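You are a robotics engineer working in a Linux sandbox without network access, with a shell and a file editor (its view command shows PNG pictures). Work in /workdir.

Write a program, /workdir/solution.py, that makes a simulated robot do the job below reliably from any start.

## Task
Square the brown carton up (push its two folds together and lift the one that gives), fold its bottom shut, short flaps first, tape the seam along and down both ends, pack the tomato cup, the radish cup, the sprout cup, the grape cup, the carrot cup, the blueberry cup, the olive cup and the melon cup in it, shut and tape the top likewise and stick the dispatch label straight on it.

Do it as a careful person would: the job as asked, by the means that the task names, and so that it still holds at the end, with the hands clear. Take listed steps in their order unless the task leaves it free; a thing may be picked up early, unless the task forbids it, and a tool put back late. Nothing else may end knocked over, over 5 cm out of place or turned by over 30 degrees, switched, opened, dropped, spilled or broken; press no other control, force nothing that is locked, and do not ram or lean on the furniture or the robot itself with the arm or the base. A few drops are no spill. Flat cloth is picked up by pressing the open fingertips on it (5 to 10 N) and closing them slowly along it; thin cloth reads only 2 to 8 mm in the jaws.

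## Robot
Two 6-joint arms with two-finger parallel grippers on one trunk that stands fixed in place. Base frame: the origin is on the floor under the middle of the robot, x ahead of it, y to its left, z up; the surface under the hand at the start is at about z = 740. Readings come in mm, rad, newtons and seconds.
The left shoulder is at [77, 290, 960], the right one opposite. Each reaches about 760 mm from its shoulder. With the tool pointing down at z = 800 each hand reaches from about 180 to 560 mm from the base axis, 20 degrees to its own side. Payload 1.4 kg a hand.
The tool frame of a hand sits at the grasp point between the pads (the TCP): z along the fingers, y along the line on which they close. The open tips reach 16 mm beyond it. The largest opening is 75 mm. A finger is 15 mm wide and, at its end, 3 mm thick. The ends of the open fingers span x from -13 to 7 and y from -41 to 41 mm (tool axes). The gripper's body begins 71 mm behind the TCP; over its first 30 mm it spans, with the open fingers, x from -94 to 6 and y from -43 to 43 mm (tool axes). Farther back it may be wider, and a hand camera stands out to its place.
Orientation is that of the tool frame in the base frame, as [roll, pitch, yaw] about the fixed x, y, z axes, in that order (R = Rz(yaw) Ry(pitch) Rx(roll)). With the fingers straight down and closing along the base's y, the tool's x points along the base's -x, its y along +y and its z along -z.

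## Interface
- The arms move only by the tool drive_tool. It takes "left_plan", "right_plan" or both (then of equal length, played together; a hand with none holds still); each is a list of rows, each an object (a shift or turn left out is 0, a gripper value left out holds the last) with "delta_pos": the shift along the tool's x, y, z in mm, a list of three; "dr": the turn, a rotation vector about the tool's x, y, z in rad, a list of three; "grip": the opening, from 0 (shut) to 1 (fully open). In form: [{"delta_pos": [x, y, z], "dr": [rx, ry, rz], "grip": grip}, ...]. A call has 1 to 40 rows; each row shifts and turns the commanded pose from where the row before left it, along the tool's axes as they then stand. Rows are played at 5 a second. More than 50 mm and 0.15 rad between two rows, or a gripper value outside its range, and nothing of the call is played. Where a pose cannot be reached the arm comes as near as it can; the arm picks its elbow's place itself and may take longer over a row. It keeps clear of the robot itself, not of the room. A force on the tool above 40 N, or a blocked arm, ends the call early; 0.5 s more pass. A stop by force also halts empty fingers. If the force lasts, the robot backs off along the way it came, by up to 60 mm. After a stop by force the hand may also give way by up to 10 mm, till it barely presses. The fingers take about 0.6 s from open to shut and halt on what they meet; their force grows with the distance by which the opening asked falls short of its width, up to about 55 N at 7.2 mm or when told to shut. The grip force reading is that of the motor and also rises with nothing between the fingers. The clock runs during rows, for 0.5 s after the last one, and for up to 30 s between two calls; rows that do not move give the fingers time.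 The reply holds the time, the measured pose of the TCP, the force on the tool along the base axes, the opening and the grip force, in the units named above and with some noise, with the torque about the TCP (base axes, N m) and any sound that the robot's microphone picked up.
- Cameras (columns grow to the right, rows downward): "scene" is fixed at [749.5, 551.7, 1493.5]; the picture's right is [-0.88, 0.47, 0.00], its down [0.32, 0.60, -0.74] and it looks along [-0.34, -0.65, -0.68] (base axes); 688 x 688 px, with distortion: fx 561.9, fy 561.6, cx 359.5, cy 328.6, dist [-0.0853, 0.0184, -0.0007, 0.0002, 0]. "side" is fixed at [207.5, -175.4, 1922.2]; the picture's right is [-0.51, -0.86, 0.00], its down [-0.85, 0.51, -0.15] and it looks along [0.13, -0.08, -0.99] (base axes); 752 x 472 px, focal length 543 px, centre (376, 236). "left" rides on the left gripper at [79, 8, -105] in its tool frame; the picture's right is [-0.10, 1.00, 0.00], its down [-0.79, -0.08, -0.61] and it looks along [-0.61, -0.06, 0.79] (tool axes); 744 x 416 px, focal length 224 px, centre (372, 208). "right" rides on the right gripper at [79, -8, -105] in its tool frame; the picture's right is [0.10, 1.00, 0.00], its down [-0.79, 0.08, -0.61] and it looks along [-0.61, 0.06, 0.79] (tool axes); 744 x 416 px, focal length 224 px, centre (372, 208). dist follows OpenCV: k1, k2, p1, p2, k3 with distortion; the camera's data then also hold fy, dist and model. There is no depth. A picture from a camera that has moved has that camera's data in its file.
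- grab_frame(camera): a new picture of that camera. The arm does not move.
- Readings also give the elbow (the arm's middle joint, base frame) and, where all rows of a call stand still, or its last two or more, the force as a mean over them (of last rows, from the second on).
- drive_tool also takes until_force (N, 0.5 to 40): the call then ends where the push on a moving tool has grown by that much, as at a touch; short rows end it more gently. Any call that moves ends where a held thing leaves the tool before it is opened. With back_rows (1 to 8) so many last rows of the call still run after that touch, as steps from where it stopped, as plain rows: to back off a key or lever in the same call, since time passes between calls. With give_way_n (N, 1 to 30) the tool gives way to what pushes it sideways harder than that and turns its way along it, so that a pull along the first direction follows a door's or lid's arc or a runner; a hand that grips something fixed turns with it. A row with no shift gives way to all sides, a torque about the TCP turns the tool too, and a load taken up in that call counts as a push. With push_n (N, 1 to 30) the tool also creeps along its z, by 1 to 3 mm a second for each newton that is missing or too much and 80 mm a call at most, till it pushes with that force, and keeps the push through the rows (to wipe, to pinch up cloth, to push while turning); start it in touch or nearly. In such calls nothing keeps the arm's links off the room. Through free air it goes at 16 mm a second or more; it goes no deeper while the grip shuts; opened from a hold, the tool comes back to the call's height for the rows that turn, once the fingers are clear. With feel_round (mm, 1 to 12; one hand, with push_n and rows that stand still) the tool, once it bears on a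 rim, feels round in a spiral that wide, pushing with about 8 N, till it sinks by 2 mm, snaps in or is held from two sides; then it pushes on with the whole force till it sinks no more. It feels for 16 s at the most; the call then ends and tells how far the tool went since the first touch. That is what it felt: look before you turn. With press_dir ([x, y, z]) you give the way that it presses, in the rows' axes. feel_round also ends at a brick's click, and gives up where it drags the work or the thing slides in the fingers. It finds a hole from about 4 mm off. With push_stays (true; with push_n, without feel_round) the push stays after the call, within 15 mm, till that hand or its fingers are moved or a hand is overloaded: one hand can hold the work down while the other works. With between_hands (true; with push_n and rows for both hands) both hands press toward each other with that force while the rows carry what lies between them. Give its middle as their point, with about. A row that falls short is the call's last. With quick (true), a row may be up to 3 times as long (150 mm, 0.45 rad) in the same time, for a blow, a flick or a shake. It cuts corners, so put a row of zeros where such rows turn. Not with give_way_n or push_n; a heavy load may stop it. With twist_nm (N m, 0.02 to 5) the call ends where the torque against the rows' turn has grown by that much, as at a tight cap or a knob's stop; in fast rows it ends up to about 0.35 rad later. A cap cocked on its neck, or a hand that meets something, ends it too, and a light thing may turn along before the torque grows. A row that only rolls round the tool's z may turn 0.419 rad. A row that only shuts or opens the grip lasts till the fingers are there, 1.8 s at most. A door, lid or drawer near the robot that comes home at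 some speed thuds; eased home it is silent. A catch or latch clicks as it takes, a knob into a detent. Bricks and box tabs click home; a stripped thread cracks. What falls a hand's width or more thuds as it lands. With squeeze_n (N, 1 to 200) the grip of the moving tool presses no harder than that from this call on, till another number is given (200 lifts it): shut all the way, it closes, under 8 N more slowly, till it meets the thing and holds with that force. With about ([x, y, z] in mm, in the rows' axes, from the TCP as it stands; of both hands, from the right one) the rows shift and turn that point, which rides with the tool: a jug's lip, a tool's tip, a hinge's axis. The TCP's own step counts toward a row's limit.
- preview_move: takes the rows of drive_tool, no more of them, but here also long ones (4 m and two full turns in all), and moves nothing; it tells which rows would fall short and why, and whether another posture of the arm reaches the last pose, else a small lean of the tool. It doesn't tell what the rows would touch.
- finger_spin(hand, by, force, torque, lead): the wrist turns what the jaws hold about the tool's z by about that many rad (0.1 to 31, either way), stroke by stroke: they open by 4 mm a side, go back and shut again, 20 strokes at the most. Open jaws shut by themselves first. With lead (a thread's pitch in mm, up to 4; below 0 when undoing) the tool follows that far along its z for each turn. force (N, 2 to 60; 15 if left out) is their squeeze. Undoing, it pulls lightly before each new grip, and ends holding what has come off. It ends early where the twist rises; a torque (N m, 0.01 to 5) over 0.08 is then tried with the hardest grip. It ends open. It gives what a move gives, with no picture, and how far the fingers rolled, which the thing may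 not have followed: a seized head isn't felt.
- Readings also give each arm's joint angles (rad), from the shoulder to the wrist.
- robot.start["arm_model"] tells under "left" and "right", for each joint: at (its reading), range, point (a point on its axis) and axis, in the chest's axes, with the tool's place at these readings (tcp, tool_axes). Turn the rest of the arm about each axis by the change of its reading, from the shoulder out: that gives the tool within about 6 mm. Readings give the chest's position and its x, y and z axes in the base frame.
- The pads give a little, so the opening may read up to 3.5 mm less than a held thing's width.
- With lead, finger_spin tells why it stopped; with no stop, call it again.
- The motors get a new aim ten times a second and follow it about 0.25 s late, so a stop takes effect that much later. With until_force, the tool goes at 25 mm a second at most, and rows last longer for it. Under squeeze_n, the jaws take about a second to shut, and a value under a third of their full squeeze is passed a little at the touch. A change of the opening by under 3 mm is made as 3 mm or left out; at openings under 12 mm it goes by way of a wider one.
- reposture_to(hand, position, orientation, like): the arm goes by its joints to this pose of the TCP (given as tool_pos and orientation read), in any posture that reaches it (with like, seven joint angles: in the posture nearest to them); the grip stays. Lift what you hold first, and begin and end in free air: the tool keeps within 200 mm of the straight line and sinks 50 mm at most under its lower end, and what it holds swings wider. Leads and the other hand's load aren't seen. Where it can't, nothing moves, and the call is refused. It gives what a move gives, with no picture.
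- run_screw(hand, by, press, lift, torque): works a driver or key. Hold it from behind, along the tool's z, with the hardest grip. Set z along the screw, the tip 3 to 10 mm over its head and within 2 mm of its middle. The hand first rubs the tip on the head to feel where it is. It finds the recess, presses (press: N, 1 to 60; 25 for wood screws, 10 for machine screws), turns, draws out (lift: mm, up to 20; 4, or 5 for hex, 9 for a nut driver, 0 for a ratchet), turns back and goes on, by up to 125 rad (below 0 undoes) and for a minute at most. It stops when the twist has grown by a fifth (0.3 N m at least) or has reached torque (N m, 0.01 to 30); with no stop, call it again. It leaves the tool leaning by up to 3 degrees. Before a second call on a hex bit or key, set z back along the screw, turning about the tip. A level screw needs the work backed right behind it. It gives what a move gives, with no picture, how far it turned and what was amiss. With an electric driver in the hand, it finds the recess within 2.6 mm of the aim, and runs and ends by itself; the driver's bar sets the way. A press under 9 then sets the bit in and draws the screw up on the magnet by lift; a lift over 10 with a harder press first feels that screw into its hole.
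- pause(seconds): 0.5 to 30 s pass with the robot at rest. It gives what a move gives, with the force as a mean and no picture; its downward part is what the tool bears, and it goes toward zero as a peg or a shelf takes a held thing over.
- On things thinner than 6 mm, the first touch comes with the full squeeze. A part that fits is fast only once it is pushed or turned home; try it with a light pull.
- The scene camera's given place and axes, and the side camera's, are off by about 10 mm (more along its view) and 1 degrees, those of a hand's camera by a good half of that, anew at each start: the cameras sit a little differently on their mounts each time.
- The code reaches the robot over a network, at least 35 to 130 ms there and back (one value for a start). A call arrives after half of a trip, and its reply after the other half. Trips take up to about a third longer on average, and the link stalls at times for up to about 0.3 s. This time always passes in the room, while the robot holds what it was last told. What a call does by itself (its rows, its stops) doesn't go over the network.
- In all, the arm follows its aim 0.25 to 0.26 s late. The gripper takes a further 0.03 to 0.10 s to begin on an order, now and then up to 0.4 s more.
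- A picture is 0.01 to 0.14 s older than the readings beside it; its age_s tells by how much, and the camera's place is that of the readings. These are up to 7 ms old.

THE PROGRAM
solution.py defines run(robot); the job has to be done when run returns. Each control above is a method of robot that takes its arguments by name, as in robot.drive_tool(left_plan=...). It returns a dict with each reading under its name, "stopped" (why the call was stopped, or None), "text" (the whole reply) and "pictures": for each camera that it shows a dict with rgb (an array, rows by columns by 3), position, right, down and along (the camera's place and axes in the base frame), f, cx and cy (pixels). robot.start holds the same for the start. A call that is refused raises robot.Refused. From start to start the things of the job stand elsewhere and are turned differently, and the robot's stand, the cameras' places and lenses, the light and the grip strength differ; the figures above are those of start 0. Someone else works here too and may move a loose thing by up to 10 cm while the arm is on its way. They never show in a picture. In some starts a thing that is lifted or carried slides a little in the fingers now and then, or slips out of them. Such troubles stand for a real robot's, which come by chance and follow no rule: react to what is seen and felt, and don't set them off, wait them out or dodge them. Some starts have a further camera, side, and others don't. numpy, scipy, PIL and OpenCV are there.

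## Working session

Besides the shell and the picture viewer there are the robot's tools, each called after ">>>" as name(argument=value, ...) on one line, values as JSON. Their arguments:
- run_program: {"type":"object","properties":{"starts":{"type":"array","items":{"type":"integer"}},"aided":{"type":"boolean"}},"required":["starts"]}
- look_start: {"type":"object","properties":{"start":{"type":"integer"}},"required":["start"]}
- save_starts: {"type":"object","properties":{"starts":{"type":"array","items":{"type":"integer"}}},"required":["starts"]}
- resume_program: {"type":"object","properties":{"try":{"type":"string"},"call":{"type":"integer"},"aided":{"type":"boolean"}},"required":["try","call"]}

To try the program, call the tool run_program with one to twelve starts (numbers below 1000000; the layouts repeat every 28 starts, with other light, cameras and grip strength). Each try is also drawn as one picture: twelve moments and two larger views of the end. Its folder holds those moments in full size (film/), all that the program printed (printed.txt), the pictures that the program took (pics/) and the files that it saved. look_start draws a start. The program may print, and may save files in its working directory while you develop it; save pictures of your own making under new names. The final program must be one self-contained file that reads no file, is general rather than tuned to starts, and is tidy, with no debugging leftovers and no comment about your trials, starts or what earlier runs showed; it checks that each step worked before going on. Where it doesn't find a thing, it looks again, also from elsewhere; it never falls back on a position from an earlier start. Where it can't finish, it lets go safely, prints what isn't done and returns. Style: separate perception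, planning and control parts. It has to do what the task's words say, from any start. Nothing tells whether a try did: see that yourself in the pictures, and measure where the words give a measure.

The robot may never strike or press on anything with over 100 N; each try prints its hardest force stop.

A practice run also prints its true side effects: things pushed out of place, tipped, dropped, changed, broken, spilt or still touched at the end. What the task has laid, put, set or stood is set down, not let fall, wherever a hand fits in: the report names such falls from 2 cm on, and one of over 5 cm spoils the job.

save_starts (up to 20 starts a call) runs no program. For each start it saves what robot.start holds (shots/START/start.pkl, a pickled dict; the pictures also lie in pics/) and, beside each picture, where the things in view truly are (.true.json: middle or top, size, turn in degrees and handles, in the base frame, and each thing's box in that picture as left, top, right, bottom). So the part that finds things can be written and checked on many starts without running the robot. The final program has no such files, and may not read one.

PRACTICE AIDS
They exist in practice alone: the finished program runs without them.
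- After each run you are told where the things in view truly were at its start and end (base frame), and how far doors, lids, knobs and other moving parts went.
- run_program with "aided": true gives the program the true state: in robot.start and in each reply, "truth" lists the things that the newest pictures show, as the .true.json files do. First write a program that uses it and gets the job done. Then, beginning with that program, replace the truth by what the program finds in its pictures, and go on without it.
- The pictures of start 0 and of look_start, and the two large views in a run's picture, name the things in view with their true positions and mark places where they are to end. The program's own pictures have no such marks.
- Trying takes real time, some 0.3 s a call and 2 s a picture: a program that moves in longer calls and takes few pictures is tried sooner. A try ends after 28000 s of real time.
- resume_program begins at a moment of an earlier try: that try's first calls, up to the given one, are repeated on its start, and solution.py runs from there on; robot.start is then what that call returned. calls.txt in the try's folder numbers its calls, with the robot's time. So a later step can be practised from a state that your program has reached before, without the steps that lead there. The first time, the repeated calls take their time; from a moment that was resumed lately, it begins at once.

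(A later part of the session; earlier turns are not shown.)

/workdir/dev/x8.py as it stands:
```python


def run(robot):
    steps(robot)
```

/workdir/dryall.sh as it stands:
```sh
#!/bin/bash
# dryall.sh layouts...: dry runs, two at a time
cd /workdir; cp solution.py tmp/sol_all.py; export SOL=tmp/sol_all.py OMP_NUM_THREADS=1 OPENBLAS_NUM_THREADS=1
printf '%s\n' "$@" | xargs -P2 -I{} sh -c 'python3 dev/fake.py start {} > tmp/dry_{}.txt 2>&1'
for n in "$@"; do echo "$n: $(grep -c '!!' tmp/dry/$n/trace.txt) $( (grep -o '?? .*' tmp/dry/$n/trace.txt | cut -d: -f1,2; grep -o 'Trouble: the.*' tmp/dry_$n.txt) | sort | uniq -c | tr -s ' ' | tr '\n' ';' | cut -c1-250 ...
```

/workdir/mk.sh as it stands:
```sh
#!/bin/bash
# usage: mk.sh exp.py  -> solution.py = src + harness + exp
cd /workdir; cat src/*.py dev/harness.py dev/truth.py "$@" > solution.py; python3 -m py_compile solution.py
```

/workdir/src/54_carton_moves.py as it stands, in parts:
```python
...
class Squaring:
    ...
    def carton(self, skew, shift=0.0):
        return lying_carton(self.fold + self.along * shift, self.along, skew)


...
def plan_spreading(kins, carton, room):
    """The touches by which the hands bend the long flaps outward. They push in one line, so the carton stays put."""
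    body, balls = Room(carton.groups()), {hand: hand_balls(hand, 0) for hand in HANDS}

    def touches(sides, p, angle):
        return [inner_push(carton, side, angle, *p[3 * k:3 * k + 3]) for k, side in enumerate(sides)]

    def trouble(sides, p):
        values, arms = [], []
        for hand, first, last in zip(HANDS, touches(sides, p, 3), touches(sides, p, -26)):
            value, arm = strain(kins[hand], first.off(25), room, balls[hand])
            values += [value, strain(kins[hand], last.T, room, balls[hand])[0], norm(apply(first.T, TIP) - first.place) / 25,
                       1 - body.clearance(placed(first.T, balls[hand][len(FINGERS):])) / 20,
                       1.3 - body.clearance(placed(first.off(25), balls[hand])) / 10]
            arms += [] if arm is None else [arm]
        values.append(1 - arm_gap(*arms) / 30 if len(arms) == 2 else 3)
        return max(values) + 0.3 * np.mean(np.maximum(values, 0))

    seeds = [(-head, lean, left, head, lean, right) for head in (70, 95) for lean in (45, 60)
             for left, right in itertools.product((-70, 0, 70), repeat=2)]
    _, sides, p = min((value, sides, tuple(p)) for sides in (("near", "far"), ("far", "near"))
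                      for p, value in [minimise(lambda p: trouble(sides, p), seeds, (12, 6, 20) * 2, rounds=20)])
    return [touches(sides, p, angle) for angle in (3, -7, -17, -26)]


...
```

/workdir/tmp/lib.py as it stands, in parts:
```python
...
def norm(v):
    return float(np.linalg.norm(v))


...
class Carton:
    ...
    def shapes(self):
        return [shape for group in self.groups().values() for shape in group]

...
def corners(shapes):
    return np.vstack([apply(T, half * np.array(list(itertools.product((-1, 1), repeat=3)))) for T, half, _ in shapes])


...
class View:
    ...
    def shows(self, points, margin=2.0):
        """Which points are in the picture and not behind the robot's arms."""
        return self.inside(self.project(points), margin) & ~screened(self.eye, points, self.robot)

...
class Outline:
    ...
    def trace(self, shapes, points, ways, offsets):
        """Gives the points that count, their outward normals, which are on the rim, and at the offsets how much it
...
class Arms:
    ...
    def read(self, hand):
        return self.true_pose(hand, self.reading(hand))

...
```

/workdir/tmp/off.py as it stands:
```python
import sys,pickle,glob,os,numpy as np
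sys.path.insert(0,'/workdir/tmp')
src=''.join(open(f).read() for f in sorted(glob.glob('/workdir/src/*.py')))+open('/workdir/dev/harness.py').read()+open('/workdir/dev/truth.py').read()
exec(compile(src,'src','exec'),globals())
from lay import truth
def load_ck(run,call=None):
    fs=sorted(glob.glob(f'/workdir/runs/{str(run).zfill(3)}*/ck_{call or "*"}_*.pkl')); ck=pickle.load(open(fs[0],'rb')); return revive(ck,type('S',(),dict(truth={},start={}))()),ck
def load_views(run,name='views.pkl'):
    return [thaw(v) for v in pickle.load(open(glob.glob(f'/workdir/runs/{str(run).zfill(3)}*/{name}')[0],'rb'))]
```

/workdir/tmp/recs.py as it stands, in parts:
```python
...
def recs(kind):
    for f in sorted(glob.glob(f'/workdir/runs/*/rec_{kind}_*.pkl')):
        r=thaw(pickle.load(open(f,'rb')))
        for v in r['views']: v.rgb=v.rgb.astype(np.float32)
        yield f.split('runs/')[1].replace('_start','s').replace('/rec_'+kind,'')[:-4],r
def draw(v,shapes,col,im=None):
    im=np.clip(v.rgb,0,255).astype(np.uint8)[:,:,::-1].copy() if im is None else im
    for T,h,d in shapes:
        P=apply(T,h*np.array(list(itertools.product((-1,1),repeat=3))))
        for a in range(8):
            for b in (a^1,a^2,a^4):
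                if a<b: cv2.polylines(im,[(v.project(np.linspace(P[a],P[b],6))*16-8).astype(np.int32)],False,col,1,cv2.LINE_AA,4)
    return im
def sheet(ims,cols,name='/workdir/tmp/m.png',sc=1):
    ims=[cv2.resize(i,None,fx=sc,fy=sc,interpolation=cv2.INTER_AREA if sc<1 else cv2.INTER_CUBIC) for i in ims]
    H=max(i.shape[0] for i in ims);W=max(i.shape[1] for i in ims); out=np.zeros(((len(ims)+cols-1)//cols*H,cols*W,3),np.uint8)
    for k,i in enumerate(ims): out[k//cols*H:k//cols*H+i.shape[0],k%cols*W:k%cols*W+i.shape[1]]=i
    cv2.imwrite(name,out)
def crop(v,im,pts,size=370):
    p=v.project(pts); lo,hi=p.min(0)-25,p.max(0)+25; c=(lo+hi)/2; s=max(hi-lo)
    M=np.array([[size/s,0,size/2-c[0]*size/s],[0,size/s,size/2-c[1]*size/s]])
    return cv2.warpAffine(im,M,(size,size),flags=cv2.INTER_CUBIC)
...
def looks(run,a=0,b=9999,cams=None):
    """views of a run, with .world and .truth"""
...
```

```bash
cd /workdir && for r in 131_start318; do grep  "press_th\|true at\|Trouble" runs/$r/trace.txt | cut -c1-130 | tail -n +6 | head -28; done
```

```text
215 412.1 press_through:2908 L[ 395   35 1007] e[ 1  4 -1] a1 F[3 1 1] o56.6 R[ 437 -186 1007] e[ 1 -4 -1] a1 F[ 5 -1  3] o56.0 
            true at [419. -75. 874.] yaw -90 pitch 0 roll -0 skew 88 up [2, 1, 0, 2] low [0, 0, 0, 0]
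229 443.8 press_through:2897 L[ 498  -62 1000] e[-4 -1 -2] a1 F[-4  0  0] o0.0 R[342 -88 999] e[ 5 -2  0] a1 F[8 0 0] o0.0 
230 445.0 press_through:2897 L[509 -60 999] e[-11  -3  -5] a3 F[-11   4  -2] o0.0 R[331 -88 999] e[12 -1 -1] a3 F[10  0  1] o0.0 
231 446.2 press_through:2897 L[515 -61 997] e[-13  -4  -2] a3 F[-10   2   2] o0.0 R[322 -88 997] e[14  0  0] a4 F[ 6 -2  0] o0.0 
232 447.4 press_through:2897 L[523 -64 992] e[-15  -8  -1] a4 F[-14   4   0] o0.0 R[313 -88 994] e[15  1  1] a4 F[10  0  3] o0.0 
            true at [422. -75. 874.] yaw -89 pitch 0 roll -0 skew 88 up [1, 1, -12, -10] low [0, 0, 0, 0]
244 477.1 press_through:2897 L[ 397   37 1012] e[-1  1  0] a0 F[-5  4 -2] o56.0 R[ 440 -188 1013] e[ 0 -5  1] a1 F[ 7 -3  1] o55.7
245 478.3 press_through:2897 L[ 396   22 1011] e[-1  7 -2] a2 F[2 3 5] o56.0 R[ 440 -171 1010] e[ 1 -8 -2] a1 F[ 6 -5  4] o55.7 
246 479.5 press_through:2897 L[ 396    8 1003] e[-1  5 -1] a1 F[-5  7  1] o56.0 R[ 440 -159 1004] e[ 0 -8  0] a2 F[ 1 -4  5] o55.7
247 480.7 press_through:2897 L[396  -6 993] e[0 2 2] a0 F[-1  4  4] o56.0 R[ 440 -144  993] e[ 1 -6  2] a1 F[ 1 -3  4] o55.7 
248 482.3 press_through:2897 L[391 -12 978] e[-1 -3  6] a2 F[-1  1  5] o43.8 R[ 432 -135  975] e[3 2 4] a1 F[ 4 -1  5] o43.5 
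249 484.4 press_through:2897 L[391 -11 955] e[-4 -6  6] a2 F[-6  3  2] o28.5 R[ 425 -138  955] e[4 4 6] a3 F[1 1 4] o29.4 
250 486.4 press_through:2897 L[399  -5 933] e[-6 -8  6] a3 F[-2  0  5] o14.4 R[ 428 -144  934] e[9 7 8] a4 F[5 1 5] o14.4 
251 487.6 press_through:2897 L[408   0 915] e[ 2 -7  5] a2 F[ 3 -2  4] o14.4 R[ 418 -153  914] e[3 5 4] a2 F[3 2 4] o14.4 
252 488.7 press_through:2897 L[411   6 902] e[ 2 -9  5] a3 F[-1  0  3] o14.4 R[ 415 -158  900] e[2 6 4] a2 F[1 2 4] o14.4 
253 489.7 press_through:2897 L[413  13 889] e[  5 -11   5] a3 F[ 0 -1  3] o14.4 R[ 416 -165  889] e[2 6 4] a3 F[-4  1  2] o14.4 
254 490.8 press_through:2897 L[413  25 880] e[  4 -10   3] a3 F[-6  3  2] o14.4 R[ 416 -173  882] e[2 7 4] a3 F[-2  2  2] o14.4 
            true at [423. -76. 874.] yaw -88 pitch 0 roll -0 skew 92 up [96, 92, -12, -10] low [0, 0, 0, 0]
```

```bash
cd /workdir && sed -i 's/(3, -7, -17, -26)/(3, -6, -14, -22)/; s/touches(sides, p, -26)/touches(sides, p, -22)/' src/54_carton_moves.py && cat src/*.py > tmp/lib.py && cat > tmp/end.py <<'E'
import sys; exec(open('/workdir/tmp/recs.py').read())
ims=[]
for run in sys.argv[1:]:
    R=glob.glob(f'/workdir/runs/{run}*')[0]; n=max(int(l.split()[0]) for l in open(R+'/trace.txt') if l[:4].strip().isdigit())
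    vs=looks(run,n-70)
    C=corners(vs[-1].world.carton.shapes())
    for cam in ('right','scene','left'):
        c=[v for v in vs if v.camera==cam and v.shows(v.world.carton.T[None,:3,3]).all() and (cam!='right' or norm(v.eye-v.world.carton.T[:3,3])<330)] or [v for v in vs if v.camera==cam]
        v=c[0 if cam=='right' else -1]; ims.append(crop(v,draw(v,[],0),C,260))
sheet(ims,6)
E
python3 tmp/end.py 126_start31{0,2,3,4,5,6,9} 126_start32{0,1,2}
```

```text
(no output)
```

View /workdir/tmp/m.png

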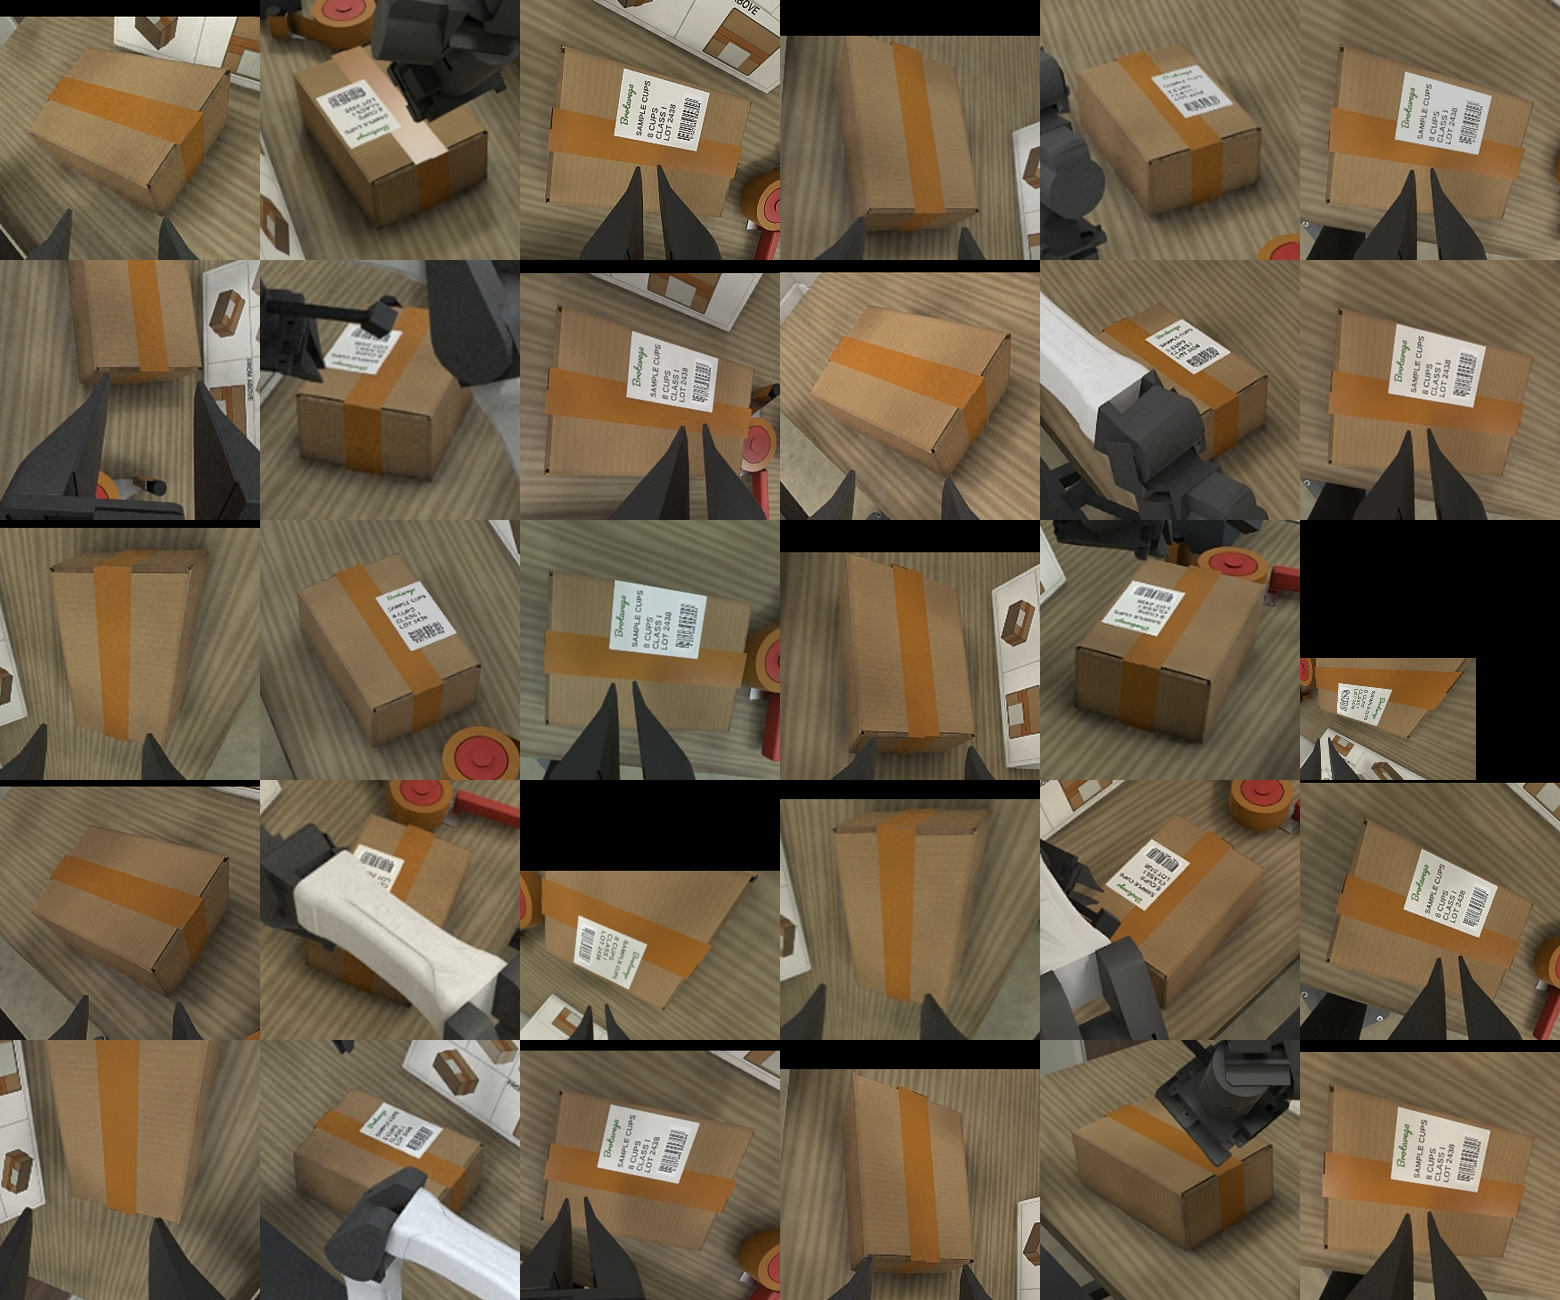

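```bash
cd /workdir && ./mk.sh dev/x8.py && ./dryall.sh 15 16 17 9
```

```text
15: 0   t=1362
16: 0   t=1394
17: 0   t=1372
9: 0   t=1365
```

```bash
cd /workdir && ls -d runs/13* && tail -4 solution.py && cat src/*.py dev/harness.py dev/truth.py dev/x8.py | cmp - solution.py && echo same build
```

```text
runs/130_start318
runs/131_start318


def run(robot):
    steps(robot)
same build
```

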